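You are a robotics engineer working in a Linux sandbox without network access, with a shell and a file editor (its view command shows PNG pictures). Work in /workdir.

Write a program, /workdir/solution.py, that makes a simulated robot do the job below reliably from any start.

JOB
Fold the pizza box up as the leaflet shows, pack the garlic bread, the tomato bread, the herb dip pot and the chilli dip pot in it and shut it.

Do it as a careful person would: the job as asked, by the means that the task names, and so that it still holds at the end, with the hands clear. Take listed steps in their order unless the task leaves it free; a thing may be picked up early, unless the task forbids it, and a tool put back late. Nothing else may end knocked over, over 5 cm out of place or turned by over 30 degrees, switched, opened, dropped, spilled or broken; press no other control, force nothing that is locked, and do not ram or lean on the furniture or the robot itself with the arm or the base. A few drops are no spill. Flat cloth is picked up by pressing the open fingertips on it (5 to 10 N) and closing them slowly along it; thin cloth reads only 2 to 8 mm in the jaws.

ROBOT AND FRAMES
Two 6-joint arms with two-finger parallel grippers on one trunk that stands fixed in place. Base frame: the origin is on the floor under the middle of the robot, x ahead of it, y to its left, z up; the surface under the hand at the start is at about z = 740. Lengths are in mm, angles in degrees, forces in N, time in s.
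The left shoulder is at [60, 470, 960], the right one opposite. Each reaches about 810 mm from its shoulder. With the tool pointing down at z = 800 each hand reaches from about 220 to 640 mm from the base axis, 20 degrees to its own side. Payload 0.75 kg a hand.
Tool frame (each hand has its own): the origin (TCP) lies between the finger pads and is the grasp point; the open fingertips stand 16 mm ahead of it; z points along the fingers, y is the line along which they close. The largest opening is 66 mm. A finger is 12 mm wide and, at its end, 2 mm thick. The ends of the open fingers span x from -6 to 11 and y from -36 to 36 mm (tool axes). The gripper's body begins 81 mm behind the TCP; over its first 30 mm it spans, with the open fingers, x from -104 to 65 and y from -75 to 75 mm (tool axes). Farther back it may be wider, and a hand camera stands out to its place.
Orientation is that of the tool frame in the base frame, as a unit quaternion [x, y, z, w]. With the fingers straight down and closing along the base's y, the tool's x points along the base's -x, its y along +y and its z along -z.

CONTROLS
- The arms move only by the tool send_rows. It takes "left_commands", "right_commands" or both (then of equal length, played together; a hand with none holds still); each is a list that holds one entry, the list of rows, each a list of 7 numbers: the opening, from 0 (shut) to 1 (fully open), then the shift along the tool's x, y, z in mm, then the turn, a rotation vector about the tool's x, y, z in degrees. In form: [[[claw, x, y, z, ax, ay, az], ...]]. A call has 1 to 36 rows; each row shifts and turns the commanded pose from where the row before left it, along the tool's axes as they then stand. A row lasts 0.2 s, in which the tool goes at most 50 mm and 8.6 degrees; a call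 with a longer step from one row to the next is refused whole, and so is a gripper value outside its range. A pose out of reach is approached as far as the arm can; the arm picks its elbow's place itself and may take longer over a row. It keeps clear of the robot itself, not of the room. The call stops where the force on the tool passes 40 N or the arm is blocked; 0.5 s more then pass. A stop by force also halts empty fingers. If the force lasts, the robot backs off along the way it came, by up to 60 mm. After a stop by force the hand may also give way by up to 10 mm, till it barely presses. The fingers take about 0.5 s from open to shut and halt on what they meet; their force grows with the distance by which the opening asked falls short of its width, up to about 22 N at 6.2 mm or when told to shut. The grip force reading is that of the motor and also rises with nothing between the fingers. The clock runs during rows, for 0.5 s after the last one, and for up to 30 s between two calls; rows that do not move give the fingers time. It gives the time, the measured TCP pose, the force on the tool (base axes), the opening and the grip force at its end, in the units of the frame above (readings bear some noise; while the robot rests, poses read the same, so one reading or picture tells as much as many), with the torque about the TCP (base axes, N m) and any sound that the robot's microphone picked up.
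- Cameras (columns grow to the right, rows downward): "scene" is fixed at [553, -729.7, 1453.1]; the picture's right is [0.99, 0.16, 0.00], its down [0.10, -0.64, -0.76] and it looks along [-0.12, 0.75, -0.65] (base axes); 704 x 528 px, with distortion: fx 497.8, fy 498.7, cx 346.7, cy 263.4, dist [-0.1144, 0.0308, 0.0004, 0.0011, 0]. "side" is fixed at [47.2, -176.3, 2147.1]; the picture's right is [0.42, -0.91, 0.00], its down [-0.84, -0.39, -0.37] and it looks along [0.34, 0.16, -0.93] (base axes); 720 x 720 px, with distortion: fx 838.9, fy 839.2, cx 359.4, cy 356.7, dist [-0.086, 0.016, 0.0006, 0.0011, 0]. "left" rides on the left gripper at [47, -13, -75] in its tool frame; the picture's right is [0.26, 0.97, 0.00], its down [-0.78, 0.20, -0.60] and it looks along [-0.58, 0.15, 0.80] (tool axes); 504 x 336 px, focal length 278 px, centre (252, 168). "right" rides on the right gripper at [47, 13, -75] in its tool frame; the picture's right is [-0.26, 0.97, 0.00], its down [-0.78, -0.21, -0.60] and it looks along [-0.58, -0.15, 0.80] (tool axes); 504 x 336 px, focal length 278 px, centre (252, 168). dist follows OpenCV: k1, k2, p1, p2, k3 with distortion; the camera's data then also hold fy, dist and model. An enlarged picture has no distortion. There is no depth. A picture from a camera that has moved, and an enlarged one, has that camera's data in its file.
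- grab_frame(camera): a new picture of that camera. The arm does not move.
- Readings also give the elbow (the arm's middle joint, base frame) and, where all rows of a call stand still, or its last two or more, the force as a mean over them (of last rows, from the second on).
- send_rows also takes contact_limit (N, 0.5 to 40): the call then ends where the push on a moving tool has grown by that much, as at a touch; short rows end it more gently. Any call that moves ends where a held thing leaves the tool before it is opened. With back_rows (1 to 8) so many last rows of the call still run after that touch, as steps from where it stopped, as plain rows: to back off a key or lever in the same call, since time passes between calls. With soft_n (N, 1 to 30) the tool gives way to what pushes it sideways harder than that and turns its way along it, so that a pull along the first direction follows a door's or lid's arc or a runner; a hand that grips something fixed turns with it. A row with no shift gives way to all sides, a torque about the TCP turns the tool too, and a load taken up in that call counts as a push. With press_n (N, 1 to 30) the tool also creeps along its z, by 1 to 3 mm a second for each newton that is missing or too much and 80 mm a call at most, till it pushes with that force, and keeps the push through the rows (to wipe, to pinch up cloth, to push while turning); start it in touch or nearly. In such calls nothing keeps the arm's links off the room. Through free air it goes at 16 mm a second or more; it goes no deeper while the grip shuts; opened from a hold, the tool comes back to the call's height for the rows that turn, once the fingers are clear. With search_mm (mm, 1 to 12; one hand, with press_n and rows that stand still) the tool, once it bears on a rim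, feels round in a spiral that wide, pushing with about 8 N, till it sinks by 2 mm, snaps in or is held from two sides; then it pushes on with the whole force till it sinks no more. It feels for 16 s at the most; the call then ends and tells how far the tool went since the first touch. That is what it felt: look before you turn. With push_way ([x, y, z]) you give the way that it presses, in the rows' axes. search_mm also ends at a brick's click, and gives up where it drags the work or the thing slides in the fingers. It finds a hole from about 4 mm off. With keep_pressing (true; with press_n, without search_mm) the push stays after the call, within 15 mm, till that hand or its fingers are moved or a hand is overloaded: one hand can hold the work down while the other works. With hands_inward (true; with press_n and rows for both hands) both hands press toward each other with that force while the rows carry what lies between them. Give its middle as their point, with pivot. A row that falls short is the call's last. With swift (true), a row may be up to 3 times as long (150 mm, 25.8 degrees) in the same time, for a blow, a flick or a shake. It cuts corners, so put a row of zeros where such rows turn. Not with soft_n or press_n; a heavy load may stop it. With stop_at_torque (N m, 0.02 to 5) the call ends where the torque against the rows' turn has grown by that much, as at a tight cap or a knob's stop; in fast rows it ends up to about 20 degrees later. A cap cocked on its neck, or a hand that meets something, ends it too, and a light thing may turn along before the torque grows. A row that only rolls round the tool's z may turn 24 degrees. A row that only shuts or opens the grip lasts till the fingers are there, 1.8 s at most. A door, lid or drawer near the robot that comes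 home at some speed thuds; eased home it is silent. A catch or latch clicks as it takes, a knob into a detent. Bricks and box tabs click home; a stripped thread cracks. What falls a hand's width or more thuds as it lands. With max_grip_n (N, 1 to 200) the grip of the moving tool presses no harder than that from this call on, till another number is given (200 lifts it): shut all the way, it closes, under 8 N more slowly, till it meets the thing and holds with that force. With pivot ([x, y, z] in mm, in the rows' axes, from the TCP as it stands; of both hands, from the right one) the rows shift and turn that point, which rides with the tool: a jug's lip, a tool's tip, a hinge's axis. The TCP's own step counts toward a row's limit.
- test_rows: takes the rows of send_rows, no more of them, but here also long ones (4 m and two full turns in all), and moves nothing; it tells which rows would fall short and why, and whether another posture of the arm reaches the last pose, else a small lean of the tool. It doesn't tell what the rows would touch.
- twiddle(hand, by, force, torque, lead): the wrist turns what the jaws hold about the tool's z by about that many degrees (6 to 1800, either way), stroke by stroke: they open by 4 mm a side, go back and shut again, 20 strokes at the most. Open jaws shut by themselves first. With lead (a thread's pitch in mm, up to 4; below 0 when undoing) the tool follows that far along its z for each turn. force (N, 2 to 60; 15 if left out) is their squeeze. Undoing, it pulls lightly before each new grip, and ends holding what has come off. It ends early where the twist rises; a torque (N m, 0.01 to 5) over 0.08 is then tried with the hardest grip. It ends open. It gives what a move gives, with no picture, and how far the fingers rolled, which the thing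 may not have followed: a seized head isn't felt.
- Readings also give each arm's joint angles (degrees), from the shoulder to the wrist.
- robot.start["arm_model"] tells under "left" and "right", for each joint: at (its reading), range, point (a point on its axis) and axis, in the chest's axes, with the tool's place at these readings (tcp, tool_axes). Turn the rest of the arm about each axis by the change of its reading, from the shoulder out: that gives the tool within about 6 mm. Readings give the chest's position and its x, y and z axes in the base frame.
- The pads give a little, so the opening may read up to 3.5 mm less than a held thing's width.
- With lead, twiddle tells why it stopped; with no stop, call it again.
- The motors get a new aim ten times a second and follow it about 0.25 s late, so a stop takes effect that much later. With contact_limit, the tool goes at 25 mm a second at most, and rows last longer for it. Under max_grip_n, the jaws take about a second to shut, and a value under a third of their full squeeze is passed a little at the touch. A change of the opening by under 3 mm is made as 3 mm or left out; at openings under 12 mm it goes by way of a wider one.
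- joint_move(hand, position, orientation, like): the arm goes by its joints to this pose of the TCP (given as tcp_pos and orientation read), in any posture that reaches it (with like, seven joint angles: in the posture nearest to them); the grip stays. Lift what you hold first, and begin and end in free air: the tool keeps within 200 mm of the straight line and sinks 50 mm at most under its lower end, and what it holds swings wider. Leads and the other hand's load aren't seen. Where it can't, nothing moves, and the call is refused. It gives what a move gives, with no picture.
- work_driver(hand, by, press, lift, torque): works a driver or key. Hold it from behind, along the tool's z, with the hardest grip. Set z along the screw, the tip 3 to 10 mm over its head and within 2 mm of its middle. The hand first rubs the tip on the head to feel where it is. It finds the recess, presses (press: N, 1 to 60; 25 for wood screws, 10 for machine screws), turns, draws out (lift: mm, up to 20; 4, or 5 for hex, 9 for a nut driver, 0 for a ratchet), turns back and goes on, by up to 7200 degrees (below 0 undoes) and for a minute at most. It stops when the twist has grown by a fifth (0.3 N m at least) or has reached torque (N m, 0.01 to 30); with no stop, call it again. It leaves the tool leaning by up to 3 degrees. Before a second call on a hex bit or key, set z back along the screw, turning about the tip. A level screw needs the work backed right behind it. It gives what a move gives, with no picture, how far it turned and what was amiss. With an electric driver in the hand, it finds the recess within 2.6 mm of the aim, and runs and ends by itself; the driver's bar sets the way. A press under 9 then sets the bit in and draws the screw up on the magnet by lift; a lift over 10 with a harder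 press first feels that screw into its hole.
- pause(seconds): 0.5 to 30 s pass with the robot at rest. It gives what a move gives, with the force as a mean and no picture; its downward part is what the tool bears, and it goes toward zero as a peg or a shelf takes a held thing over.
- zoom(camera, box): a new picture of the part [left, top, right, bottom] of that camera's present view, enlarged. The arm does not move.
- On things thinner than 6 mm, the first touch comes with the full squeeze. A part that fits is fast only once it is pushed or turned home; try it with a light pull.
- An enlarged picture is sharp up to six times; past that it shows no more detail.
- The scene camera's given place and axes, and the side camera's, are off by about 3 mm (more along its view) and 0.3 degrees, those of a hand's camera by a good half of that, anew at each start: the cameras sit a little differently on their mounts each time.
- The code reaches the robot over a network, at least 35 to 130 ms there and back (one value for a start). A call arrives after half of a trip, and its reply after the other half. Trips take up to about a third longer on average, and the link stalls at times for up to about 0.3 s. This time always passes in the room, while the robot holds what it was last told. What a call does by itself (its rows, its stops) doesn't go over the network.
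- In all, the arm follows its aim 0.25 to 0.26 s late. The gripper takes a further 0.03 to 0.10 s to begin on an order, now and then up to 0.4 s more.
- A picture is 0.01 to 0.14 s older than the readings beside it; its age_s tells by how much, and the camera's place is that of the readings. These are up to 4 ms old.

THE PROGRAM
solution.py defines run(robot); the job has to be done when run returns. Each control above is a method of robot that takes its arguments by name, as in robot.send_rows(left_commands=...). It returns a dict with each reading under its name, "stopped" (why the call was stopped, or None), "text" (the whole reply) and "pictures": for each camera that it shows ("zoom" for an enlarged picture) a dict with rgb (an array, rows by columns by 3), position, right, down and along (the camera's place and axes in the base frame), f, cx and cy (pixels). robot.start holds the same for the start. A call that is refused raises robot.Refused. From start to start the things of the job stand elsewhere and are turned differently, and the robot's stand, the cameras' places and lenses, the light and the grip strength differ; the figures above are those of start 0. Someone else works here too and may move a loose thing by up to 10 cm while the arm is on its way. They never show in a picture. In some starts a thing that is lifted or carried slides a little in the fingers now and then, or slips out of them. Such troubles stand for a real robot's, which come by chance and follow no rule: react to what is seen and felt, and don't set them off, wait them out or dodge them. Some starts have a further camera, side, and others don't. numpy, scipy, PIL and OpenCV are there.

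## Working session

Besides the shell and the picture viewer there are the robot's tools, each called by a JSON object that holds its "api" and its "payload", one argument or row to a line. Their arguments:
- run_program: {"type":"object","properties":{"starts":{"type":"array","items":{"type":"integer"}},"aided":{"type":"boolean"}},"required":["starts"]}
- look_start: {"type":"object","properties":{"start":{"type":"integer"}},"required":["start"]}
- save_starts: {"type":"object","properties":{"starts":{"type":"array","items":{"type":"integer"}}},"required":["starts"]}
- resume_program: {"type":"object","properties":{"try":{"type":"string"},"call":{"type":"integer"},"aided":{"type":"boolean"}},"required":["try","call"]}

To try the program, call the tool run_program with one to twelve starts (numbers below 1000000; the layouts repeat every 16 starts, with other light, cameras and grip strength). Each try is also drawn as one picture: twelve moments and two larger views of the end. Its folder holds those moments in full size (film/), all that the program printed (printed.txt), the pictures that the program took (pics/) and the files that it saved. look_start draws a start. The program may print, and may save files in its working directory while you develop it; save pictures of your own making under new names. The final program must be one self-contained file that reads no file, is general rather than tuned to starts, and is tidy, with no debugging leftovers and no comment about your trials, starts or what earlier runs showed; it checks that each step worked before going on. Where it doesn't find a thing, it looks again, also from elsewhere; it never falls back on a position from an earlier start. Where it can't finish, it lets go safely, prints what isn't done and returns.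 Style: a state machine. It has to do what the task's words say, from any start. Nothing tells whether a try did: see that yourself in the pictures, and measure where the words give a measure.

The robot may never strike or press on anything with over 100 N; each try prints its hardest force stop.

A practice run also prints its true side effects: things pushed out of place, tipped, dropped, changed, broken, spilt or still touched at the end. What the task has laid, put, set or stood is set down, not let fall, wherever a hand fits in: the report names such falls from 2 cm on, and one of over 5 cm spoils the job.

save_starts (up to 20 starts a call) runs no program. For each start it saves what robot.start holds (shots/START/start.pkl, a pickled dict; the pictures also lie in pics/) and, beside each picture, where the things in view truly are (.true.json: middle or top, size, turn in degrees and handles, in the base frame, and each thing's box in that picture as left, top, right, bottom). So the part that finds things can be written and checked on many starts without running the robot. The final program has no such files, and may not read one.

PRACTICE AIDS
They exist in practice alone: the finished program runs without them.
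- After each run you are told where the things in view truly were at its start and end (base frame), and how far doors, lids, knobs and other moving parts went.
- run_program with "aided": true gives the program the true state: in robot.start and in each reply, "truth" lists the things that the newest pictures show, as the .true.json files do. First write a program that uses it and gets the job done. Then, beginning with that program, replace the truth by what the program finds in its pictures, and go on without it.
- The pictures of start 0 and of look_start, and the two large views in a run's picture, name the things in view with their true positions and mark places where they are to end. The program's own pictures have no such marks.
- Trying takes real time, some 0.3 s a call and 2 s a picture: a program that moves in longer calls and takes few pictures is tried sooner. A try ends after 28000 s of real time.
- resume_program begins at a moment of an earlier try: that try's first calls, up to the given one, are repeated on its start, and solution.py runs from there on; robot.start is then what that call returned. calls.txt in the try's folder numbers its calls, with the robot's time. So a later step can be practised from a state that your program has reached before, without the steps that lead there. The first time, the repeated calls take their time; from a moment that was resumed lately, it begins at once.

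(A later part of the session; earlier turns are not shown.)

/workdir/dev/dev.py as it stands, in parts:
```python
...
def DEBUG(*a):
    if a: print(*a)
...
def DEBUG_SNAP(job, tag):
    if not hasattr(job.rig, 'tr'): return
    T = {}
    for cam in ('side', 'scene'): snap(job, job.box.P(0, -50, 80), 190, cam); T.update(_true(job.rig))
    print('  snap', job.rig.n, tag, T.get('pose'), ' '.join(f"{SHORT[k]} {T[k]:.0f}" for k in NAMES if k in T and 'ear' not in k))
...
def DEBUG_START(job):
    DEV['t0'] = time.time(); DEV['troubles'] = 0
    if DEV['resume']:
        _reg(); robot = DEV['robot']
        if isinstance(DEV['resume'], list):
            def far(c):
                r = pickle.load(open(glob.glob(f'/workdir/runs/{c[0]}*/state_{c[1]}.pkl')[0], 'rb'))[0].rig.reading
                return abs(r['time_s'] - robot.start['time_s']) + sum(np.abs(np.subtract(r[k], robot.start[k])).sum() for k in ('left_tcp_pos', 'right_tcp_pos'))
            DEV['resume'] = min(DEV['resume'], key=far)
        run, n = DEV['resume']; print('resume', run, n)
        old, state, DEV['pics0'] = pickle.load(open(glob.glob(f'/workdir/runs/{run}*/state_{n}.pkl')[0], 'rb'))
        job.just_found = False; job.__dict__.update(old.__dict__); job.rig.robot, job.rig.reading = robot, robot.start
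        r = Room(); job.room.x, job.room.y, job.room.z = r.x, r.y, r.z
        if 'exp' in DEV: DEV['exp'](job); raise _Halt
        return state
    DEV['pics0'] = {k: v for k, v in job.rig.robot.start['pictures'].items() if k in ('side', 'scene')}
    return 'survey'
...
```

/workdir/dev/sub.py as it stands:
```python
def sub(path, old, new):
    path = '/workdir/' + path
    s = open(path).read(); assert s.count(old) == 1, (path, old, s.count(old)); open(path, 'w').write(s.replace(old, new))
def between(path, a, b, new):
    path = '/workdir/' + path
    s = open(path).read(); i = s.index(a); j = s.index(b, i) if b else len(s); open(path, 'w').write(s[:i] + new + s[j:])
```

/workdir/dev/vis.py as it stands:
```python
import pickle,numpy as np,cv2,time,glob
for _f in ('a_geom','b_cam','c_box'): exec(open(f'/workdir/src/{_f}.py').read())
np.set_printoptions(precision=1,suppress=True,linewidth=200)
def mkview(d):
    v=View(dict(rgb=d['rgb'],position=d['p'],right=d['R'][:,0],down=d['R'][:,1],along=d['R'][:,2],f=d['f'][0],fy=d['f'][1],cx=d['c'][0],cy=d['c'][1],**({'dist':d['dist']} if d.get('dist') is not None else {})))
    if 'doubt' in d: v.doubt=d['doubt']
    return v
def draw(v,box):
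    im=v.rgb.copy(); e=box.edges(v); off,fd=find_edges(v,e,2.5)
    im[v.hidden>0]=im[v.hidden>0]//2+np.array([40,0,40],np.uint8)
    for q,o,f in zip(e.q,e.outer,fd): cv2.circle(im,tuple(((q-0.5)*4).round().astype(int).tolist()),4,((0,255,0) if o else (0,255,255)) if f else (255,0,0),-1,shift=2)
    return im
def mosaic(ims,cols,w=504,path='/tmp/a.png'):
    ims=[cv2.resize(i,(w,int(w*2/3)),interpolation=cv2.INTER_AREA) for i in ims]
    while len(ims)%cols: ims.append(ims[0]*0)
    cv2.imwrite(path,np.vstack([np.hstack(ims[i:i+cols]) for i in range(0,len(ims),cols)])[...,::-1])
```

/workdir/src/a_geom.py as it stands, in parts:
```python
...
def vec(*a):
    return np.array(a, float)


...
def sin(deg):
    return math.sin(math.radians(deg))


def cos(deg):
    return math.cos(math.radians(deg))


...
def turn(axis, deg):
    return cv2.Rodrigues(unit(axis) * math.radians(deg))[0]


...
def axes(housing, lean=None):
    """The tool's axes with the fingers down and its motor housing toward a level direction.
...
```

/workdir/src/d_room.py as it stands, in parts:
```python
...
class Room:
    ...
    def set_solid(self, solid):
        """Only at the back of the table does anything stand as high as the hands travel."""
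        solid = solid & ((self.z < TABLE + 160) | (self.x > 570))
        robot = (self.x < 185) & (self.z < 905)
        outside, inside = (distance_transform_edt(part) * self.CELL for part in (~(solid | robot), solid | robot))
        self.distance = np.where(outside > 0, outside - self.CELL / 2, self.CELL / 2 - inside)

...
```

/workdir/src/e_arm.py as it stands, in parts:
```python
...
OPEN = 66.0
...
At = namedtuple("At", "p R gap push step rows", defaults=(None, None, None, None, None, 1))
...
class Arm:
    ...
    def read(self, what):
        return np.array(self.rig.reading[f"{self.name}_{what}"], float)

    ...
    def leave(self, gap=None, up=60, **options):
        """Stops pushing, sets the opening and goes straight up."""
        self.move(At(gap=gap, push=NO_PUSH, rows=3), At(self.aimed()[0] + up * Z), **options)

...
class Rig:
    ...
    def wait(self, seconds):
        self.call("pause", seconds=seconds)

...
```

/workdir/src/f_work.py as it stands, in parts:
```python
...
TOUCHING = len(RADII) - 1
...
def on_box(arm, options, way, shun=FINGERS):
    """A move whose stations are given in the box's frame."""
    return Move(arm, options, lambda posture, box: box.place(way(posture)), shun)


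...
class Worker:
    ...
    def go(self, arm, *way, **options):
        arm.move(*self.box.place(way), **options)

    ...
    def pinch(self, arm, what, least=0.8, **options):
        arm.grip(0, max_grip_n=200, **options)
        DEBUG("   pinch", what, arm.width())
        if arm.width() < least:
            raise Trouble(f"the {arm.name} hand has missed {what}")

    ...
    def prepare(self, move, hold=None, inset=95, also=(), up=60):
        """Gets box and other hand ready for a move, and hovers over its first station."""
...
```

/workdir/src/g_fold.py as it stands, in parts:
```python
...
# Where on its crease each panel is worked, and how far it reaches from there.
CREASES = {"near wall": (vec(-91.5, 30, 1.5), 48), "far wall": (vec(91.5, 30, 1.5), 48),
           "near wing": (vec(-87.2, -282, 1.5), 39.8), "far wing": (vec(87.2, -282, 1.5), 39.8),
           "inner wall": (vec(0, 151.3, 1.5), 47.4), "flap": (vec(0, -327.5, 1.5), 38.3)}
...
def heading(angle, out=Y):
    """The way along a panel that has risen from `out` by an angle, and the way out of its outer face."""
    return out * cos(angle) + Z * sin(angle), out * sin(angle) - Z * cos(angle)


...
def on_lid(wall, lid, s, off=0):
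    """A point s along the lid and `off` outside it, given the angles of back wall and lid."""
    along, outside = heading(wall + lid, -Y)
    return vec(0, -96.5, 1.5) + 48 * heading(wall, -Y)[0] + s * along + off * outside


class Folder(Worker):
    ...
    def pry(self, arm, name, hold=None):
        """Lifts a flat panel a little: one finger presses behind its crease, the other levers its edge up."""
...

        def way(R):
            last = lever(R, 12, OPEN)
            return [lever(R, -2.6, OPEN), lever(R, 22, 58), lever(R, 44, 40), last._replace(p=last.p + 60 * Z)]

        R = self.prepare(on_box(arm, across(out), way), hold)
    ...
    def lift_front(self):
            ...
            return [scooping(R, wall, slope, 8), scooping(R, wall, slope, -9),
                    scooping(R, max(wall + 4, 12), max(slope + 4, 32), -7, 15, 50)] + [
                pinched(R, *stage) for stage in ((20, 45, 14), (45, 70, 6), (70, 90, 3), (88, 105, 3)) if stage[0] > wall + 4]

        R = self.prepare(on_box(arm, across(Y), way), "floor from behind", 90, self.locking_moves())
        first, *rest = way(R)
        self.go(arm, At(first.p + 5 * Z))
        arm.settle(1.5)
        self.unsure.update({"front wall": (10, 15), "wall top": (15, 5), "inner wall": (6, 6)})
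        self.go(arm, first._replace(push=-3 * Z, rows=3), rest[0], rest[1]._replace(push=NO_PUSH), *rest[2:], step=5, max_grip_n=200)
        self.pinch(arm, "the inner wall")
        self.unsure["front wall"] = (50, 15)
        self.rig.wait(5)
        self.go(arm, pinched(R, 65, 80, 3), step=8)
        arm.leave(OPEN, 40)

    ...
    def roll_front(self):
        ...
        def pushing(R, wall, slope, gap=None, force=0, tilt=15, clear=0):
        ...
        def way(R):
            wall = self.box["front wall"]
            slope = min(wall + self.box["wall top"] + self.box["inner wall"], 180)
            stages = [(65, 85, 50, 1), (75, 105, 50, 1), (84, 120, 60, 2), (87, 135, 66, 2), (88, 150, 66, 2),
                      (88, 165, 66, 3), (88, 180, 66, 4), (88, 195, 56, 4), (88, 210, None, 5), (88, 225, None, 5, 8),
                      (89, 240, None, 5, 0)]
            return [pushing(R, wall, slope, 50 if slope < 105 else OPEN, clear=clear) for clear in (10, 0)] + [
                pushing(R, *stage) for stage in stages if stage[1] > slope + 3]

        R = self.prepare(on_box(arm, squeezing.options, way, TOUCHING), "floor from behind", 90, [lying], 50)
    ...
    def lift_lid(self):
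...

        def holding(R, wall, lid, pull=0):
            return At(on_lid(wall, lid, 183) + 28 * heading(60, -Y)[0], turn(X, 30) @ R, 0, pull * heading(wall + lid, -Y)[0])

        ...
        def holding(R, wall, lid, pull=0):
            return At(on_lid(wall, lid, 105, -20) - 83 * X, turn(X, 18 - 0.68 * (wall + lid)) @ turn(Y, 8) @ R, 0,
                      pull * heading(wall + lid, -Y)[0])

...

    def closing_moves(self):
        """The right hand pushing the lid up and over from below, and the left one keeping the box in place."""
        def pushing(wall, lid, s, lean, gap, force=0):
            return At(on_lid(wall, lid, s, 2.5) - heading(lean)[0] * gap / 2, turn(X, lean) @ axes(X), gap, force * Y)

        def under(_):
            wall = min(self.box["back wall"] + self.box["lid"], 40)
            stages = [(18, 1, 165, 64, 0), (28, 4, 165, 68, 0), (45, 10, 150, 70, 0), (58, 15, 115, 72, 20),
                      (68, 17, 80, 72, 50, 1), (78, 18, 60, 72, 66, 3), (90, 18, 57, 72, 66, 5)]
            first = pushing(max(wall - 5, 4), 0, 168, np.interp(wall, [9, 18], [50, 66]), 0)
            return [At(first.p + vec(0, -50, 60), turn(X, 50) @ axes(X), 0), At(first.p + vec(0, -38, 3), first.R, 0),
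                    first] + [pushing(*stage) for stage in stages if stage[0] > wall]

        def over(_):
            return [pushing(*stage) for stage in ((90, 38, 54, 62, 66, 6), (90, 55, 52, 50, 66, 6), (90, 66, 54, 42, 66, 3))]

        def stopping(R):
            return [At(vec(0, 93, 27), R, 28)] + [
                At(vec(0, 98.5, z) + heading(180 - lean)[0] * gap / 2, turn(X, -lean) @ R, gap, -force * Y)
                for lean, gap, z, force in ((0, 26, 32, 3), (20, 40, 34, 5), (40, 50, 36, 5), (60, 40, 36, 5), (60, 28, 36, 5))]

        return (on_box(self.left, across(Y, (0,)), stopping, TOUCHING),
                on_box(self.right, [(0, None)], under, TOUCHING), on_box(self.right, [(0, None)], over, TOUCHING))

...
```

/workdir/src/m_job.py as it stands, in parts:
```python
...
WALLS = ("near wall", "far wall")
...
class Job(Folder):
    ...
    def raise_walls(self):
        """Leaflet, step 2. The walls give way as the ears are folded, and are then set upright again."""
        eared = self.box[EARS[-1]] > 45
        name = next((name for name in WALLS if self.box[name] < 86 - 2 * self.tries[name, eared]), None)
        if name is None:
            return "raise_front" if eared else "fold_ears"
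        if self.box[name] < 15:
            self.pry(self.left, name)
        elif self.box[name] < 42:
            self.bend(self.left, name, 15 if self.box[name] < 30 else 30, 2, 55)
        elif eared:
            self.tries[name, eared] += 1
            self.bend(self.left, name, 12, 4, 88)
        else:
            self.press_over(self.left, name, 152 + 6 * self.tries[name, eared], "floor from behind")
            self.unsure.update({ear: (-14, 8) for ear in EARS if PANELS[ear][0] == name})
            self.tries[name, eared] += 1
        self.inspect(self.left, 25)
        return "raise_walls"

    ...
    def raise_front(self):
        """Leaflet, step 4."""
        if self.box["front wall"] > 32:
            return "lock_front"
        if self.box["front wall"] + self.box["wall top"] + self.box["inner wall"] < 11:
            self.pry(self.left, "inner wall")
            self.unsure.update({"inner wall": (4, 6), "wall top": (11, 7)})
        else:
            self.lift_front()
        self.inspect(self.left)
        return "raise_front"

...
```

```bash
cd /workdir && cat src/c_box.py | sed -n 1,300p
```

```text
# ------------------------------------------------------------------- the box

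def both_halves(half):
    return half + [(-u, v) for u, v in reversed(half)]


def pair(name, parent, out, outline):
    """A panel on the far side of the box and its twin on the near side."""
    return {f"{side} {name}": (parent.format(side), vec(s * out[0], out[1], 0), [(s * u, v) for u, v in outline])
            for side, s in SIDES.items()}


SIDES = {"near": -1, "far": 1}
CARD = 3.0
# Each panel's parent, its way out from the crease, and its outline, which begins on that crease.
# Base and back wall both have their angle taken from the table, as the base can tip about their crease.
# In the flat blank, u runs across it to the far side and v along it from the lid to the front wall.
PANELS = {
    "base": ("", Y, both_halves([(91.5, -96.5), (91.5, 96.6)])),
    **pair("wall", "base", X, [(91.5, -92.9), (139.5, -92.9), (139.5, 93.4), (91.5, 93.4)]),
    **pair("front ear", "{} wall", Y, [(95, 93.4), (95, 154.5), (127.5, 154.5), (137.5, 134), (137.5, 93.4)]),
    **pair("back ear", "{} wall", -Y, [(95, -92.9), (95, -147), (127, -147), (137.3, -128), (137.5, -92.9)]),
    "front wall": ("base", Y, both_halves([(92.7, 96.6), (92.7, 144.6)])),
    "wall top": ("front wall", Y, both_halves([(88.5, 144.6), (88.5, 151.5)])),
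    "inner wall": ("wall top", Y, both_halves([(88.3, 151.5), (85.3, 198.7), (69, 198.7), (65, 201.7),
                                               (35.5, 201.7), (32, 198.7)])),
    "back wall": ("", -Y, both_halves([(91.4, -96.5), (91.4, -144.5)])),
    "lid": ("back wall", -Y, both_halves([(87.2, -144.5), (87.2, -327.5)])),
    **pair("wing", "lid", X, [(87.2, -150), (94, -151), (100, -154.5), (110, -164.5), (118.7, -177),
                              (127, -193.5), (127, -303.5), (87.2, -320)]),
    "flap": ("lid", -Y, both_halves([(82, -327.5), (70, -365.8)])),
}
NAMES = list(PANELS)
OUTLINES = [np.array([(u, v, CARD / 2) for u, v in outline]) for _, _, outline in PANELS.values()]
LEAST_ANGLE = vec(*(-33 if name == "lid" or "ear" in name else 0 for name in NAMES))
MAP_CORNER = vec(-150, -380)


def study_panels():
    """Points along all outlines (panel, place, way along, way out), a map of the flat blank,
    and for each panel the creases that move it."""
    edges, flat = [], np.full((1200, 600), 255, np.uint8)
    moved_by = np.zeros((len(NAMES), len(NAMES)))
    for k, (outline, (parent, _, _)) in enumerate(zip(OUTLINES, PANELS.values())):
        cv2.fillPoly(flat, [np.round((outline[:, :2] - MAP_CORNER) * 2).astype(np.int32)], k)
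        sense = np.sign(np.cross(outline, np.roll(outline, -1, 0))[:, 2].sum())
        for a, b in zip(outline, np.roll(outline, -1, 0)):
            length = np.linalg.norm(b - a)
            for t in (np.arange(length // 6) + 0.5) / max(length // 6, 1):
                edges.append((k, a + t * (b - a), unit(b - a), sense * cross(unit(b - a), Z)))
        if parent:
            moved_by[k] = moved_by[NAMES.index(parent)]
        moved_by[k, k] = 1
    return (*map(np.array, zip(*edges)), flat, moved_by)


EDGE_PANEL, EDGE_PLACE, EDGE_ALONG, EDGE_OUT, FLAT_MAP, MOVED_BY = study_panels()
Edges = namedtuple("Edges", "index P q n outer")


class Box:
    """The box on the table: x and y of its base, its turn, and the angle of each crease."""

    def __init__(self, state):
        self.state = np.array(state, float)
        self.origin, self.yaw = vec(*self.state[:2], TABLE), self.state[2]
        self.B = rz(math.radians(self.yaw))
        self.U, self.V = self.B[:, 0], self.B[:, 1]
        self._frames = None

    @staticmethod
    def flat(x, y, yaw):
        return Box(np.r_[x, y, yaw, np.zeros(len(NAMES))])

    def __getitem__(self, name):
        return self.state[3 + NAMES.index(name)]

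    def folded(self, angles):
        state = self.state.copy()
        for name, angle in angles.items():
            state[3 + NAMES.index(name)] = angle
        return Box(state)

    def at(self, x, y, yaw):
        return Box(np.r_[x, y, yaw, self.state[3:]])

    def place(self, stations):
        """Takes stations from the box's frame (u, v, height) into the room."""
        return [s._replace(p=None if s.p is None else self.origin + self.B @ s.p,
                           R=None if s.R is None else self.B @ s.R,
                           push=None if s.push is None else self.B @ s.push) for s in stations]

    def P(self, u, v, z):
        return self.origin + self.B @ vec(u, v, z)

    def frames(self):
        """Each panel's turn and shift from the flat blank into the room."""
        if self._frames is None:
            frames = {"": (self.B, self.origin)}
            for (name, (parent, out, _)), outline, angle in zip(PANELS.items(), OUTLINES, self.state[3:]):
                R, t = frames[parent]
                folded = R @ turn(cross(out, Z), angle)
                frames[name] = folded, t + (R - folded) @ outline[0]
            self._frames = [np.array([frames[name][i] for name in NAMES]) for i in (0, 1)]
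        return self._frames

    def polygons(self):
        return [outline @ R.T + t for outline, R, t in zip(OUTLINES, *self.frames())]

    def points(self):
        Rs, ts = self.frames()
        return np.einsum("nij,nj->ni", Rs[EDGE_PANEL], EDGE_PLACE) + ts[EDGE_PANEL]

    def surface(self):
        """The points of the outlines, and some across the lid."""
        P = self.points()
        lid = P[EDGE_PANEL == NAMES.index("lid")][::4]
        return np.concatenate([P[::2]] + [lid.mean(0) + k * (lid - lid.mean(0)) for k in (0.25, 0.62)])

    def first_hit(self, eye, P):
        """Which panel each ray from the eye through P meets first (-1: none), and how far beyond P."""
        Rs, ts = self.frames()
        start, way = np.einsum("kij,ki->kj", Rs, eye - ts), (P - eye) @ Rs
        t = (CARD / 2 - start[:, 2:]) / (way[..., 2] + 1e-9)
        cell = np.clip((start[:, None, :2] + t[..., None] * way[..., :2] - MAP_CORNER) * 2 + 0.5, 0, [599, 1199])
        cell = cell.astype(int)
        t[(FLAT_MAP[cell[..., 1], cell[..., 0]] != np.arange(len(NAMES))[:, None]) | (t <= 0)] = np.inf
        nearest = t.min(0)
        return np.where(nearest < np.inf, t.argmin(0), -1), (nearest - 1) * np.linalg.norm(P - eye, axis=1)

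    def edges(self, view):
        """The edge points that a view should show: outer ones with no card behind them, and inner ones."""
        (Rs, ts), P = self.frames(), self.points()
        q = view.project(P)
        index = np.flatnonzero(np.all((q > 3) & (q < view.size - 3), 1) & (view.depth(P) > 30))
        P, R = P[index], Rs[EDGE_PANEL[index]]
        along, out = (np.einsum("nij,nj->ni", R, way[index]) for way in (EDGE_ALONG, EDGE_OUT))
        across = np.cross(P - view.p, along)
        sideways = np.linalg.norm(across, axis=1)
        across *= (np.sign((across * out).sum(1)) / (sideways + 1e-9))[:, None]
        behind, beyond = self.first_hit(view.p, P + across * (2 + view.depth(P) / view.f[0] * 1.5)[:, None])
        normal = Rs[behind][:, :, 2]
        slanted = np.abs((normal * R[:, :, 2]).sum(1)) < 0.8
        apart = np.abs(((P - ts[behind]) * normal).sum(1) - CARD / 2) > 4
        seen = (self.first_hit(view.p, P + 0.5 * out)[1] > -4) & (sideways > 0.25 * view.depth(P))
        seen &= (behind < 0) | (apart & (beyond > 0)) | (slanted & (beyond > -6))
        outer = behind < 0
        P = P + across * (outer * CARD / 2 * np.abs((across * R[:, :, 2]).sum(1)))[:, None]
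        return Edges(index[seen], P[seen], *view.normals(P[seen], along[seen], across[seen]), outer[seen])

    def gradients(self, index, P, g):
        """How g . P changes with each number of the state, for points of the outlines."""
        Rs, ts = self.frames()
        creases = np.array([R @ outline[0] + t for outline, R, t in zip(OUTLINES, Rs, ts)])
        ways = np.array([R @ cross(PANELS[name][1], Z) for name, R in zip(NAMES, Rs)])
        swing = (np.cross(P, g) @ ways.T - g @ np.cross(ways, creases).T) * MOVED_BY[EDGE_PANEL[index]]
        return np.c_[g[:, :2], np.radians(np.cross(P - self.origin, g)[:, 2]), np.radians(swing)]


# ------------------------------------------------- finding the box in pictures

Sighting = namedtuple("Sighting", "box spread share count")


def find_edges(view, edges, reach):
    """How far from where it is expected each edge lies in the picture, and which are found."""
    offset, found = steepest(*falls(view.warm, view.hidden, edges.q, edges.n, reach), 22)
    found &= np.nan_to_num(sample(view.card, edges.q + (offset[:, None] + 2.5) * edges.n), nan=1) < 0.5
    s, fall = falls(view.light, view.hidden, edges.q, edges.n, min(reach, 4))
    inner_offset, inner_found = steepest(s, np.abs(fall), 0.08)
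    return np.where(edges.outer, offset, inner_offset), np.where(edges.outer, found, inner_found & (reach < 7))


def cover_score(views, box):
    """How much card, and how little table, the box would cover."""
    polygons = box.polygons()
    return sum(4 * view.evidence[view.mask(polygons, 0.5) > 0].sum() for view in views)


def edge_score(views, box):
    """How well the pictures show the edges that the box would have."""
    score = 0
    for view in views:
        edges = box.edges(view)
        fall = np.abs(falls(view.light, view.hidden, edges.q, edges.n, 1.5)[1]).max(1)
        width = np.minimum(view.f[0] / view.depth(edges.P), 1.5) * (sample(view.hidden, edges.q, 0, 1) == 0)
        score += 25 * ((np.clip((fall - 0.04) / 0.1, 0, 1) - 0.4) * width).sum()
    return score


def climb(score, x, steps, first, last):
    """Pattern search for the highest score, with steps that shrink from `first` to `last` times."""
    best, size = score(x), first
    while size >= last:
        tried = [x + sign * size * step for step in steps for sign in (1, -1)]
        scores = [score(y) for y in tried]
        if max(scores) > best + 1e-6:
            best, x = max(scores), tried[np.argmax(scores)]
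        else:
            size /= 2
    return x


def slide_to_fit(views, box, leeway):
    """Shifts and turns the box, by about `leeway` mm, to where it covers the most card."""
    def score(x):
        away = (x - box.state[:3]) * [1, 1, 3] / leeway
        return cover_score(views, box.at(*x)) - 40 * away @ away

    turns = [np.r_[box.U[:2] * v * 0.006, 0.35] for v in (0, -120, -250)]
    return box.at(*climb(score, box.state[:3], [X, Y, *turns], max(leeway / 2, 3), 1.5))


def swing_to_fit(views, box, name, expected, spread):
    """Sets one crease to the angle that suits the pictures best."""
    tried = np.arange(LEAST_ANGLE[NAMES.index(name)], expected + 2.5 * spread + 1, 3.0)
    boxes = [box.folded({name: angle}) for angle in tried]
    scores = [cover_score(views, b) + edge_score(views, b) for b in boxes]
    return boxes[np.argmax(scores - 25 * np.minimum(((tried - expected) / spread)**2, 6))]


def fit_edges(views, box, prior, spread):
    """Fits the whole state, and a small shift of each camera, to the edges in the pictures."""
    size = len(prior)
    x = np.r_[box.state, np.zeros(3 * len(views))]
    mean = np.r_[prior, x[size:]]
    firmness = 1 / np.concatenate([spread] + [view.doubt for view in views])**2
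    for reach in (7, 5, 4, 3, 2.5):
        box, rows, misses, trust, expected, good = Box(x[:size]), [], [], [], 0, 0
        for k, view in enumerate(views):
            mine = slice(size + 3 * k, size + 3 * k + 3)
            view = view.placed(view.p + x[mine], view.R)
            edges = box.edges(view)
            offset, found = find_edges(view, edges, reach)
            g = np.column_stack([((view.project(edges.P + e) - edges.q) * edges.n).sum(1) for e in (X, Y, Z)])
            J = np.zeros((len(g), len(x)))
            J[:, :size], J[:, mine] = box.gradients(edges.index, edges.P, g), -g
            pixels = np.linalg.norm(g, axis=1)
            rows.append(J[found])
            misses.append(offset[found])
            trust.append(1 / (0.6 + (np.where(edges.outer, 1.0, 3.0) * pixels)**2)[found])
            clear = edges.outer & (sum(sample(view.hidden, edges.q + s * edges.n, 0, 1) for s in (-3, 3)) == 0)
            behind = edges.q + 4 * edges.n
            clear &= found | (sample(view.table, behind) > 0.5) | (sample(view.card, behind) > 0.9)
            expected += clear.sum()
            good += (clear & found & (np.abs(offset) < 1.5 + 0.5 * pixels)).sum()
        J, miss, trust, step = np.concatenate(rows), np.concatenate(misses), np.concatenate(trust), 0 * x
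        for _ in range(5):
            w = trust / (1 + (2.5 * (miss - J @ step) / reach)**2)**2
            information = J.T @ (J * w[:, None]) + np.diag(firmness)
            step = np.linalg.solve(information, J.T @ (w * miss) + firmness * (mean - x))
        x = x + step
    x[3:size] = np.maximum(x[3:size], LEAST_ANGLE)
    return Sighting(Box(x[:size]), np.sqrt(np.diag(np.linalg.inv(information)))[:size], good / max(expected, 1), good)


def track(views, box, leeway, changed):
    """Finds the box near where it was. `changed` gives creases with their likely angle and its spread."""
    spread = np.r_[leeway, leeway, leeway / 3, np.where(box.state[3:] == 0, 0.01, 3.0)]
    for name, (_, doubt) in changed.items():
        spread[3 + NAMES.index(name)] = doubt
    guess = box = box.folded({name: angle for name, (angle, _) in changed.items()})
    if leeway > 3:
        box = slide_to_fit(views, box, leeway)
    for _ in range(min(len(changed), 2)):
        box = box.at(*fit_edges(views, box, np.r_[guess.state[:3], box.state[3:]], spread).box.state[:3])
        for name, (angle, doubt) in changed.items():
            box = swing_to_fit(views, box, name, angle, doubt)
    if changed:
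        box = slide_to_fit(views, box, 3)
    seen = fit_edges(views, box, np.r_[guess.state[:3], box.state[3:]], spread)
    return seen._replace(box=Box(np.where(spread < 0.1, guess.state, seen.box.state)))


def search_near(views, box):
    """Tries the box as it is folded at all places and turns not too far from where it was."""
    tried = [box.state[:3] + (x, y, yaw) for x in range(-120, 121, 20) for y in range(-120, 121, 20)
             for yaw in range(-30, 31, 10)]
    return box.at(*max(tried, key=lambda x: cover_score(views, box.at(*x))))


def search_blank(views):
    """Tries the flat blank's shape all over the table."""
    corner, shape, mm = vec(-100, -750), (280, 400), 4.0
    evidence = sum(view.from_above(view.card - view.table, corner, shape, mm, TABLE) for view in views)
    best = (-np.inf, None)
    for yaw in range(-180, 180, 3):
        inner = np.zeros((201, 201), np.uint8)
        for polygon in Box.flat(0, 0, yaw).polygons():
            cv2.fillPoly(inner, [np.round(polygon[:, 1::-1] / mm + 100).astype(np.int32)], 1)
        rim = cv2.dilate(inner, np.ones((13, 13))) - inner
        border = inner - cv2.erode(inner, np.ones((13, 13)))
        kernel = inner / inner.sum() + border / border.sum() - 1.5 * rim / rim.sum()
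        score = cv2.filter2D(evidence, -1, kernel.astype(np.float32), borderType=cv2.BORDER_CONSTANT)
        at = np.unravel_index(np.argmax(score), shape)
        if score[at] > best[0]:
            best = (score[at], Box.flat(*(corner + mm * np.array(at)), yaw))
    return best[1]
```

```bash
cd /workdir && cat dev/looks.py; sed -n 68,135p runs/102_start3/log.txt | cut -c1-230
```

```text
import sys; exec(open('/workdir/dev/vis.py').read())
ims=[]
for a in sys.argv[1:]:
    run,n=a.split(':'); d=pickle.load(open(glob.glob(f'/workdir/runs/{run}*/look_{int(n):04d}.pkl')[0],'rb'))
    for v in d['views']:
        im=draw(mkview(v),Box(d['after'])); cv2.putText(im,a,(4,16),0,0.5,(255,255,0),1); ims.append(im)
mosaic(ims,min(3,len(ims)) if len(ims)!=4 else 2)
== raise_walls @273 t=625 real=427
== raise_front @273 t=625 real=427
  look 275 l 0.97/32 [373.  210.9   0.9] err [ 2.   2.9 -0.1] 
   w 60.5 50.8 50.8
  look 289 l 0.98/181 [377.3 195.1   0.7] err [ 2.3  3.1 -0.3] WT 6/2 IW 11/14
== raise_front @289 t=654 real=441
slide [377.3 195.1   0.7] to [375. 110.   0.]
  look 291 l 1.00/46 [376.6 195.1   0.7] err [ 1.6  3.1 -0.3] 
  look 297 l 0.97/174 [382.2 108.1  -0.1] err [ 2.2  2.1 -0.1] 
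  look 302 l 0.89/32 [382.  110.9  -0. ] err [ 2.   4.9 -0. ] 
   pinch the inner wall 1.8
  look 314 l 0.94/111 [380.9 108.2   0.4] err [1.9 2.2 0.4] FW 48 WT 9/5 IW 15/16
== raise_front @314 t=709 real=476
== lock_front @314 t=709 real=476
  look 316 l 1.00/27 [380.2 109.5   0.4] err [1.2 3.5 0.4] 
320 rolled [379. 106.   0.] nW 89 fW 87 nFE 90 fFE 90 nBE 90 fBE 89 FW 90 WT 24 IW 128 | p[-3.7 89.1 17.1] d[-3.7  4.  -2.3] w32.2 F[-3.  1.  5.]
323 squeezed [378. 108.   0.] nW 90 fW 88 nFE 90 fFE 90 nBE 90 fBE 89 FW 90 WT 60 IW 119 | p[-3.8 96.1 16.8] d[-3.8  2.6 -2.2] w8.0 F[-7.  7.  4.]
   posture right 6 0
  STOP 331 send_rows right hand out of reach, approached as far as the arm can: row 9 (row 9: the arm would meet the robot's body; short by 6.0 mm and 1.0 degrees)
While locking the inner wall: right hand out of reach, approached as far as the arm can: row 9 (row 9: the arm would meet the robot's body; short by 6.0 mm and 1.0 degrees)
   at call < _logged < play < move < press_tabs_home < lock_front
  snap 335 trouble [382. 105.   0.] tip 1 fW 88 FW 90 WT 60 IW 119 BW -0
  look 348 * 0.97/717 [403.5 101.7   8.6] err [ 1.5  1.7 -0.4] FW 52 WT 24/34 IW 82/72
== lock_front @348 t=781 real=531
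slide [403.5 101.7   8.6] to [375. 110.   0.]
  look 350 l 0.98/53 [405.  100.    8.9] err [ 3.   0.  -0.1] WT 25/34 IW 83/72
  look 354 r 0.91/40 [402.9 101.6   8.7] err [ 0.9  1.6 -0.3] WT 25/34 IW 83/72
  look 362 l 0.97/148 [375.4 109.3   2.5] err [ 2.4  2.3 -0.5] WT 24/34 IW 82/72
  look 367 l 0.96/26 [374.8 109.7   2.3] err [ 1.8  2.7 -0.7] WT 24/34 IW 82/72
371 rolled [375. 104.   2.] nW 89 fW 87 nFE 90 fFE 90 nBE 90 fBE 89 FW 4 WT 90 IW 81 | p[  1.9 113.7  12.7] d[ 1.9 28.6 -6.7] w32.5 F[-4.  9.  5.]
374 squeezed [382.  99.   1.] nW 89 fW 87 nFE 90 fFE 90 nBE 90 fBE 89 WT 127 IW -29 | p[  7.1 132.8  12.1] d[ 7.1 39.3 -6.9] w2.4 F[-8. 26.  7.]
377 squeezed [386.  97.   0.] nW 89 fW 87 nFE 90 fFE 90 nBE 90 fBE 89 FW 6 WT 96 IW -8 | p[  4.9 134.7  10.3] d[ 4.9 41.2 -8.7] w2.8 F[-9. 28.  6.]
380 squeezed [390.  97.   0.] nW 89 fW 87 nFE 90 fFE 90 nBE 90 fBE 89 FW 9 WT 89 IW -2 | p[  5.3 134.6  11. ] d[ 5.3 41.1 -8. ] w3.1 F[-9. 26.  6.]
While locking the inner wall: the inner wall has not gone in
   at squeeze_front < roll_front < lock_front
  snap 382 trouble [390.  97.   0.] tip 0 fW 87 FW 9 WT 89 IW -2 BW 0
  look 396 * 0.98/640 [385.4  88.5  -2.6] err [ 1.4  2.5 -0.6] FW 24 WT 40 IW 40/9
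== lock_front @396 t=891 real=597
  look 400 l 0.97/35 [386.3  90.2  -2.5] err [ 1.3  3.2 -0.5] WT 39/67 IW 39/9
404 rolled [384.  87.  -2.] nW 85 fW 86 nFE 96 fFE 96 nBE 91 fBE 89 FW 5 WT 119 IW 50 | p[-3.2 95.6 15.5] d[-3.2 10.5 -3.9] w31.1 F[-3.  2.  3.]
407 squeezed [387.  85.  -3.] nW 85 fW 86 nFE 91 fFE 91 nBE 91 fBE 89 WT 164 IW -31 | p[  1.3 114.   21.4] d[ 1.3 20.5  2.4] w13.6 F[-13.  17.  19.]
410 squeezed [393.  80.  -5.] nW 85 fW 86 nFE 91 fFE 91 nBE 91 fBE 89 FW 4 WT 132 IW -41 | p[  7.1 133.8   9.7] d[ 7.1 40.3 -9.3] w2.8 F[-8. 24.  3.]
413 squeezed [396.  78.  -6.] nW 85 fW 86 nFE 91 fFE 91 nBE 91 fBE 89 FW 4 WT 131 IW -40 | p[  7.1 132.7   9.7] d[ 7.1 39.2 -9.3] w2.8 F[-10.  24.   4.]
While locking the inner wall: the inner wall has not gone in
   at squeeze_front < roll_front < lock_front
  snap 415 trouble [396.  78.  -6.] tip 0 fW 86 FW 4 WT 131 IW -40 BW 0
  STOP 417 send_rows stopped in row 5 (left hand): the held thing left the tool; the commanded pose is now the measured one
While drawing back: stopped in row 5 (left hand): the held thing left the tool; the commanded pose is now the measured one
== lock_front @419 t=942 real=632
  look 425 l 0.89/17 [389.7  89.   -4.6] err [-7.3 12.   1.4] FW 36/23 WT 38/92 IW 45/5
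429 rolled [397.  77.  -6.] nW 85 fW 85 nFE 97 fFE 97 nBE 91 fBE 89 FW 4 WT 137 IW 26 | p[-3.3 97.  14.6] d[-3.3 11.9 -4.8] w31.8 F[-4.  3.  3.]
432 squeezed [400.  74.  -7.] nW 85 fW 85 nFE 91 fFE 91 nBE 91 fBE 89 WT 144 IW -40 | p[  5.  125.   15.2] d[ 5.  31.5 -3.8] w6.6 F[-12.  20.  10.]
   posture right 9 2
443 pressed [414.  33.  -2.] tip 1 nW 15 fW 85 nFE 93 fFE 90 nBE 90 fBE 89 FW 1 WT 92 IW -3 | p[-124.2   93.9    9.7] d[-44.2  -8.1 -48.3] w0.0 F[-6. -1. 16.]
445 dragged [414.  33.  -2.] nW 14 fW 85 nFE 91 fFE 90 nBE 90 fBE 89 WT 92 IW -2 | p[ 7.1 93.9 18.4] d[7.1 0.4 6.4] w2.1 F[ 1.  1. 31.]
447 opened [414.  33.  -1.] nW 14 fW 85 nFE 91 fFE 90 nBE 90 fBE 89 FW 12 WT 88 IW -3 | p[-124.2   94.     9.7] d[-44.2  -8.  -48.3] w0.0 F[-6. -2. 18.]
455 pressed [420.  33.  -2.] tip 1 nW 14 fW 85 nFE 77 fFE 90 nBE 90 fBE 89 FW 16 WT 78 IW -5 | p[-117.6   97.2    9.7] d[-37.6  -9.8 -48.3] w0.0 F[-6.  8. 12.]
457 dragged [422.  36.   0.] nW 13 fW 85 nFE 77 fFE 90 nBE 90 fBE 89 WT 81 IW 8 | p[ 6.8 98.2 10.2] d[ 6.8  4.7 -1.8] w2.1 F[ 6.  0. 20.]
459 opened [422.  35.   0.] nW 14 fW 85 nFE 77 fFE 90 nBE 90 fBE 89 FW 12 WT 80 IW 4 | p[-117.5   97.1    9.7] d[-37.5  -9.9 -48.3] w0.0 F[-6.  6. 14.]
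469 pressed [423.  31.  -3.] tip 2 nW 16 fW 85 nFE 88 fFE 90 nBE 90 fBE 89 FW 15 WT 75 IW -1 | p[-111.3   87.4    9.6] d[-31.3 -11.6 -48.4] w0.0 F[-4.  3. 16.]
471 dragged [427.  36.  -1.] nW 14 fW 85 nFE 89 fFE 90 nBE 90 fBE 89 WT 83 IW 7 | p[ 6.  97.9 10.6] d[ 6.   4.4 -1.4] w2.1 F[ 7. -0. 23.]
473 opened [426.  33.  -1.] nW 14 fW 85 nFE 88 fFE 90 nBE 90 fBE 89 FW 18 WT 77 | p[-111.3   87.4    9.6] d[-31.3 -11.6 -48.4] w0.0 F[-5.  3. 17.]
  look 479 l 0.68/96 [422.9  34.4  -3.4] err [ 0.9  3.4 -0.4] nW 86/39 FW 17/18 WT 82/74 IW 103/-2
== lock_front @479 t=1034 real=705
  look 484 l 0.95/36 [422.6  34.4  -3.3] err [-0.4  3.4 -0.3] nW 86/39 WT 81/74 IW 102/-2
488 rolled [423.  30.  -3.] nW 39 fW 85 nFE 91 fFE 90 nBE 90 fBE 89 FW 59 WT 76 IW -3 | p[ -0.  104.9  10.5] d[-0.  19.8 -8.9] w32.5 F[-6.  7.  3.]
491 squeezed [430.  22.  -5.] nW 39 fW 85 nFE 91 fFE 90 nBE 90 fBE 89 FW 8 WT 108 IW -23 | p[ 13.9 134.1  12.2] d[13.9 40.6 -6.8] w2.8 F[-10.  22.   4.]
494 squeezed [436.  18.  -7.] nW 39 fW 85 nFE 91 fFE 90 nBE 90 fBE 89 FW 9 WT 88 IW -5 | p[ 11.6 133.3  11.4] d[11.6 39.8 -7.6] w3.1 F[-12.  22.   4.]
```

```bash
cd /workdir && grep -n -A8 "^def axes" src/a_geom.py; grep -h -B3 -A9 "propping" runs/102_start12/log.txt runs/10[01]_start*/log.txt runs/09[5-9]*/log.txt 2>/dev/null | cut -c1-200 | head -60; ls runs | grep -c .; ls runs | grep "^10[0-9]" | tr '\n' ' '
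```

```text
80:def axes(housing, lean=None):
81-    """The tool's axes with the fingers down and its motor housing toward a level direction.
82-
83-    With `lean`, the wrist leans toward that vector by as many degrees as it is long."""
84-    R = np.column_stack([-housing, cross(Z, housing), -Z])
85-    if lean is not None and np.any(lean):
86-        R = turn(cross(Z, lean), np.linalg.norm(lean)) @ R
87-    return R
88-
   posture right 9 0
  look 545 r 1.00/15 [392.   48.2   0.1] err [-7.  -5.8  0.1] 
   pinch the wing 2.0
  snap 551 propping [396.  52.   2.] tip 2 fW 89 FW 89 IW 92 BW 74 lid -6 flap 74
  snap 555 lowered [396.  53.   2.] tip 0 fW 89 FW 89 IW 92 BW 28 lid 8 flap 74
== lift_lid_off @556 t=1228 real=771
  look 560 r 0.88/219 [388.9  48.6   2. ] err [-7.1 -4.4 -0. ] BW 19/21 lid 1/-1 flap 73/74
== pack @560 t=1241 real=776
  thing 563 garl 459,412,10 s0.90 ([468.0, 416.0, 750.0], -82.0, 0)
  thing 565 garl 459,412,8 s0.91 ([468.0, 416.0, 750.0], -82.0, 0)
  thing 570 garl 458,412,8 s0.73 ([468.0, 416.0, 750.0], -82.0, 0)
   w 42.2
   w 39.4
--
   posture right 9 0
  look 695 r 0.98/48 [374.4  61.7  -0.1] err [-4.6  2.7 -0.1] flap 80/74
   pinch the wing 2.2
  snap 701 propping [374.  56.   2.] tip 2 fW 89 FW 89 IW 92 BW 76 lid -6 flap 74
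  snap 705 lowered [374.  57.   2.] tip 0 fW 89 FW 89 IW 92 BW 29 lid 9 flap 74
== lift_lid_off @706 t=1563 real=998
  look 710 r 0.98/282 [368.4  59.8   1.8] err [-5.6  2.8 -0.2] BW 21/22 lid 0/-1 flap 73/74
== pack @710 t=1576 real=1003
  thing 713 garl 646,-182,136 s0.86 ([299.0, 477.0, 750.0], -86.0, 0)
While packing: there is no place for the box that suits the next move
   at arrange < pack
  snap 715 trouble [374.  57.   2.] tip 0 fW 89 BW 22 lid -1 fWg 102
  look 725 * 0.97/863 [369.6  60.3   1.8] err [-4.4  3.3 -0.2] 
--
   posture right 11 0
  look 555 r 0.94/46 [420.7  45.6  -0.2] err [10.7  1.6 -0.2] 
   pinch the wing 2.2
  snap 561 propping [408.  42.   1.] tip 1 fW 89 FW 89 IW 94 BW 74 lid -6 flap 74
  snap 565 lowered [408.  42.   1.] tip 0 fW 89 FW 89 IW 94 BW 27 lid 11 flap 74
== lift_lid_off @566 t=1288 real=788
  look 570 r 0.94/262 [416.3  46.2   1.3] err [8.3 4.2 0.3] BW 18/20 lid 1/-1 flap 76/74
== pack @570 t=1301 real=794
  thing 573 garl 423,388,0 s0.94 ([414.0, 384.0, 750.0], -88.0, 0)
  thing 575 garl 424,387,0 s0.90 ([414.0, 384.0, 750.0], -88.0, 0)
  thing 580 garl 422,386,2 s0.69 ([414.0, 384.0, 750.0], -88.0, 0)
   w 41.9
   w 40.9
141
100_start2 101_start2 102_start1 102_start10 102_start11 102_start12 102_start13 102_start14 102_start15 102_start3 102_start5 102_start7 102_start8 102_start9 103_start9 104_start9 105_start9 106_start9 107_start9 108_start9 109_start9 
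```

```bash
cd /workdir && cat > /tmp/e2.py <<'EOF'
exec(open('dev/sub.py').read())
G, F, D, M = 'src/g_fold.py', 'src/f_work.py', 'src/d_room.py', 'src/m_job.py'
sub(G, '''{"front wall": (10, 15), "wall top": (15, 5), "inner wall": (6, 6)}''', '''{"front wall": (10, 15), "wall top": (13, 6), "inner wall": (7, 7)}''')
sub(M, '''{"inner wall": (4, 6), "wall top": (11, 7)}''', '''{"inner wall": (7, 7), "wall top": (9, 6)}''')
between(G, '''        def holding(R, wall, lid, pull=0):
            return At(on_lid(wall, lid, 105, -20)''', '''    def closing_moves(self):''', '''        def holding(posture, wall, lid, pull=0):
            roll, follow = posture
            return At(on_lid(wall, lid, 60, -20) - 83 * X, turn(X, 18 - follow * (wall + lid)) @ turn(Y, roll) @ axes(Y), 0,
                      pull * heading(wall + lid, -Y)[0])

        def way(posture):
            wall = self.box["back wall"]
            return [holding(posture, wall, self.box["lid"])._replace(gap=30)] + [
                holding(posture, *stage) for stage in ((22, 3, 3), (42, 5, 6), (66, 6, 8)) if stage[0] > wall]

        options = [(20 * (0.7 - follow) + abs(roll - 6) / 4, (roll, follow)) for roll in (6, -3, -10) for follow in (0.7, 0.55, 0.4)]
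        posture = self.prepare(on_box(arm, options, way, TOUCHING), "floor from the front")
        DEBUG("   prop", posture)
        self.go(arm, way(posture)[0])
        self.pinch(arm, "the wing")
        self.unsure.update({"back wall": (20, 12), "lid": (0, 6), "flap": (self.box["flap"] - 3, 5)})
        self.go(arm, *way(posture)[1:], step=10)
        DEBUG_SNAP(self, "propping")
        self.rig.wait(8)
        self.go(arm, holding(posture, 48, 4, 3), holding(posture, 32, 1), step=10)
        DEBUG_SNAP(self, "lowered")
        arm.leave(30)

''')
sub(G, '''        def way(R):
            wall = self.box["front wall"]
            slope = min(wall + self.box["wall top"] + self.box["inner wall"], 180)
''', '''        def righting(R, wall, clear=0):
            tip = vec(0, 99 + 47.7 * cos(wall) + clear, np.clip(47.7 * sin(wall) - 14, 2, 28))
            return At(tip - heading(-35)[0] * OPEN / 2, turn(X, -35) @ R, OPEN, -4 * Y * (wall > 80))

        def way(R):
            wall = self.box["front wall"]
            slope = wall + self.box["wall top"] + self.box["inner wall"]
''')
sub(G, '''            return [pushing(R, wall, slope, 50 if slope < 105 else OPEN, clear=clear) for clear in (10, 0)] + [
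                pushing(R, *stage) for stage in stages if stage[1] > slope + 3]
''', '''            if slope - wall > 55:
                # An inner wall that has been rolled before is too limp to draw the front wall up.
                return [righting(R, min(wall, 80), 10), righting(R, (wall + 88) / 2), righting(R, 88)] + [
                    pushing(R, *stage) for stage in stages[-3:]]
            return [pushing(R, wall, slope, 50 if slope < 105 else OPEN, clear=clear) for clear in (10, 0)] + [
                pushing(R, *stage) for stage in stages if stage[1] > slope + 3]
''')
sub(D, "robot = (self.x < 185) & (self.z < 905)", "robot = (self.x < 195) & (self.z < 905)")
sub(G, '''"near wall": (vec(-91.5, 30, 1.5), 48), "far wall": (vec(91.5, 30, 1.5), 48),''', '''"near wall": (vec(-91.5, 40, 1.5), 48), "far wall": (vec(91.5, 40, 1.5), 48),''')
EOF
python3 /tmp/e2.py; grep -n "between" -A6 dev/sub.py | head -12; sed -n '/def prop_lid/,/def closing_moves/p' src/g_fold.py | tail -8; grep -h "^== raise_walls" runs/102_start*/log.txt | head -0; for s in 1 3 5 7 8 9 10 11 12 13 14 15; do echo -n "$s: "; grep -m1 "^== raise_walls" runs/102_start$s/log.txt; done
```

```text
4:def between(path, a, b, new):
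5-    path = '/workdir/' + path
6-    s = open(path).read(); i = s.index(a); j = s.index(b, i) if b else len(s); open(path, 'w').write(s[:i] + new + s[j:])
        self.go(arm, *way(posture)[1:], step=10)
        DEBUG_SNAP(self, "propping")
        self.rig.wait(8)
        self.go(arm, holding(posture, 48, 4, 3), holding(posture, 32, 1), step=10)
        DEBUG_SNAP(self, "lowered")
        arm.leave(30)

    def closing_moves(self):
1: == raise_walls @60 t=119 real=114
3: == raise_walls @60 t=115 real=112
5: == raise_walls @60 t=116 real=113
7: == raise_walls @60 t=116 real=115
8: == raise_walls @60 t=116 real=95
9: == raise_walls @60 t=114 real=114
10: == raise_walls @60 t=114 real=101
11: 12: == raise_walls @60 t=115 real=112
13: == raise_walls @60 t=120 real=110
14: == raise_walls @60 t=115 real=115
15: 
```

```bash
cd /workdir && cat > /tmp/e3.py <<'EOF'
exec(open('dev/sub.py').read())
G, F, D, M = 'src/g_fold.py', 'src/f_work.py', 'src/d_room.py', 'src/m_job.py'
sub(M, 'self.pry(self.left, name)', 'self.pry(self.left, name, "floor from behind")')
sub(M, 'self.pry(self.left, "inner wall")', 'self.pry(self.left, "inner wall", "floor from behind")')
EOF
python3 /tmp/e3.py; nproc; for v in 30 50 70; do cat > /tmp/x$v.py <<EOF
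exec(open('/workdir/dev/why.py').read())
for k in WALLS: CREASES[k][0][1] = $v
EOF
(EXTRA=/tmp/x$v.py python3 dev/dry.py 102_start9 60 fold_ears > /tmp/d$v.txt 2>&1 &) ; done; sleep 100; for v in 30 50 70; do echo "--- $v"; cut -c1-170 /tmp/d$v.txt | head -32; done
```

```text
2
--- 30
resume 102_start9 60
== raise_walls @60 t=0 cpu=0 [394.  182.5  -5.6]
   posture right 9 0
     limits prepare pry high 9
== raise_walls @81 t=34 cpu=0 [394.  182.5  -5.6]
== raise_walls @94 t=53 cpu=0 [394.  182.5  -5.6]
   posture right 9 0
     limits prepare press_over high 9
== raise_walls @107 t=83 cpu=0 [394.  182.5  -5.6]
== raise_walls @126 t=113 cpu=1 [394.  182.5  -5.6]
== raise_walls @139 t=140 cpu=1 [394.  182.5  -5.6]
   posture right 9 0
     limits prepare press_over high 9
== raise_walls @152 t=170 cpu=1 [394.  182.5  -5.6]
== fold_ears @152 t=170 cpu=1 [394.  182.5  -5.6]
HALT
--- 50
resume 102_start9 60
== raise_walls @60 t=0 cpu=0 [394.  182.5  -5.6]
   posture right 9 0
     limits prepare pry high 9
== raise_walls @81 t=34 cpu=0 [394.  182.5  -5.6]
== raise_walls @94 t=61 cpu=0 [394.  182.5  -5.6]
   posture right 9 0
     limits prepare press_over high 9
== raise_walls @107 t=91 cpu=0 [394.  182.5  -5.6]
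     limits prepare pry q5 15 room 15
== raise_walls @126 t=121 cpu=1 [394.  182.5  -5.6]
== raise_walls @139 t=140 cpu=1 [394.  182.5  -5.6]
   posture right 9 0
     limits prepare press_over high 9
== raise_walls @152 t=170 cpu=1 [394.  182.5  -5.6]
== fold_ears @152 t=170 cpu=1 [394.  182.5  -5.6]
HALT
--- 70
resume 102_start9 60
== raise_walls @60 t=0 cpu=0 [394.  182.5  -5.6]
   posture right 9 0
     limits prepare pry high 9
== raise_walls @81 t=34 cpu=0 [394.  182.5  -5.6]
== raise_walls @94 t=61 cpu=0 [394.  182.5  -5.6]
   posture right 9 0
     limits prepare press_over high 9
== raise_walls @107 t=91 cpu=0 [394.  182.5  -5.6]
     limits prepare pry q5 13
== raise_walls @126 t=113 cpu=1 [394.  182.5  -5.6]
== raise_walls @139 t=132 cpu=1 [394.  182.5  -5.6]
   posture right 9 0
     limits prepare press_over high 9
== raise_walls @152 t=157 cpu=1 [394.  182.5  -5.6]
== fold_ears @152 t=157 cpu=1 [394.  182.5  -5.6]
HALT
```

```bash
cd /workdir && ls -d runs/*_start{0,2,4,6,11,15} | while read d; do s=$(ls $d/state_6[0-9].pkl 2>/dev/null | head -1); [ -n "$s" ] && echo $s; done | tail -12; cat > dev/dryall.sh <<'EOF'
#!/bin/bash
# dryall.sh run:call ... : dry runs, condensed
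cd /workdir
one() { r=${1%%:*}; n=${1##*:}; python3 dev/dry.py "${r}" $n > /tmp/dry_$r.txt 2>&1; }
export -f one
printf '%s\n' "$@" | xargs -P2 -I{} bash -c 'one {}'
for a in "$@"; do r=${a%%:*}; echo "$r: slides $(grep -c '^slide' /tmp/dry_$r.txt) $(grep '^==' /tmp/dry_$r.txt | tail -1 | cut -c1-40) | $(grep 'posture\|prop\|lacks' /tmp/dry_$r.txt | awk '$1!="posture" || $3<6' | tr -s ' \n' ' ' | cut -c1-150) | $(grep -A1 'While\|Not done\|The box\|Error' /tmp/dry_$r.txt | tr '\n' ' ' | cut -c1-200)"; done
EOF
chmod +x dev/dryall.sh; sed -i 's#runs/{run}\*/state#runs/{run}/state#; s#runs/{c\[0\]}\*/state#runs/{c[0]}/state#' dev/dev.py; grep -n "glob.glob" dev/dev.py | cut -c1-160; time dev/dryall.sh 102_start{1,3,5,7,8,9,10,12,13,14}:60
```

```text
runs/064_start0/state_60.pkl
runs/065_start0/state_60.pkl
runs/071_start0/state_60.pkl
runs/071_start6/state_60.pkl
runs/072_start0/state_60.pkl
runs/072_start6/state_60.pkl
runs/082_start2/state_60.pkl
runs/082_start4/state_60.pkl
runs/086_start2/state_60.pkl
runs/095_start2/state_60.pkl
runs/095_start4/state_60.pkl
runs/095_start6/state_60.pkl
93:                r = pickle.load(open(glob.glob(f'/workdir/runs/{c[0]}/state_{c[1]}.pkl')[0], 'rb'))[0].rig.reading
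97:        old, state, DEV['pics0'] = pickle.load(open(glob.glob(f'/workdir/runs/{run}/state_{n}.pkl')[0], 'rb'))
102_start1: slides 8 == check @615 t=1039 cpu=14 [420. 125.   |  | The box is folded, packed and shut. 
102_start3: slides 8 == check @605 t=1025 cpu=13 [375. 215.   |  | The box is folded, packed and shut. 
102_start5: slides 8 == check @604 t=1037 cpu=13 [409. 200.   |  | The box is folded, packed and shut. 
102_start7: slides 5 == check @576 t=981 cpu=9 [420. 125.   0 |  posture left 5 18 posture right 5 0  | The box is folded, packed and shut. 
102_start8: slides 7 == pack @527 t=878 cpu=8 [424. 125.   0. |  | While packing: there is no place for the box that suits the next move    at arrange < pack 
102_start9: slides 4 == check @563 t=945 cpu=11 [420. 125.    |  | The box is folded, packed and shut. 
102_start10: slides 8 == check @610 t=1030 cpu=11 [420. 125.   |  posture right 5 0  | The box is folded, packed and shut. 
102_start12: slides 6 == check @580 t=984 cpu=14 [399. 185.    |  | The box is folded, packed and shut. 
102_start13: slides 6 == check @596 t=1002 cpu=10 [420. 155.   |  posture left 5 0 posture right 4 0  | The box is folded, packed and shut. 
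102_start14: slides 6 == check @585 t=991 cpu=14 [375. 215.    |  | The box is folded, packed and shut. 
real	1m7.829s
user	2m0.350s
sys	0m0.883s
```

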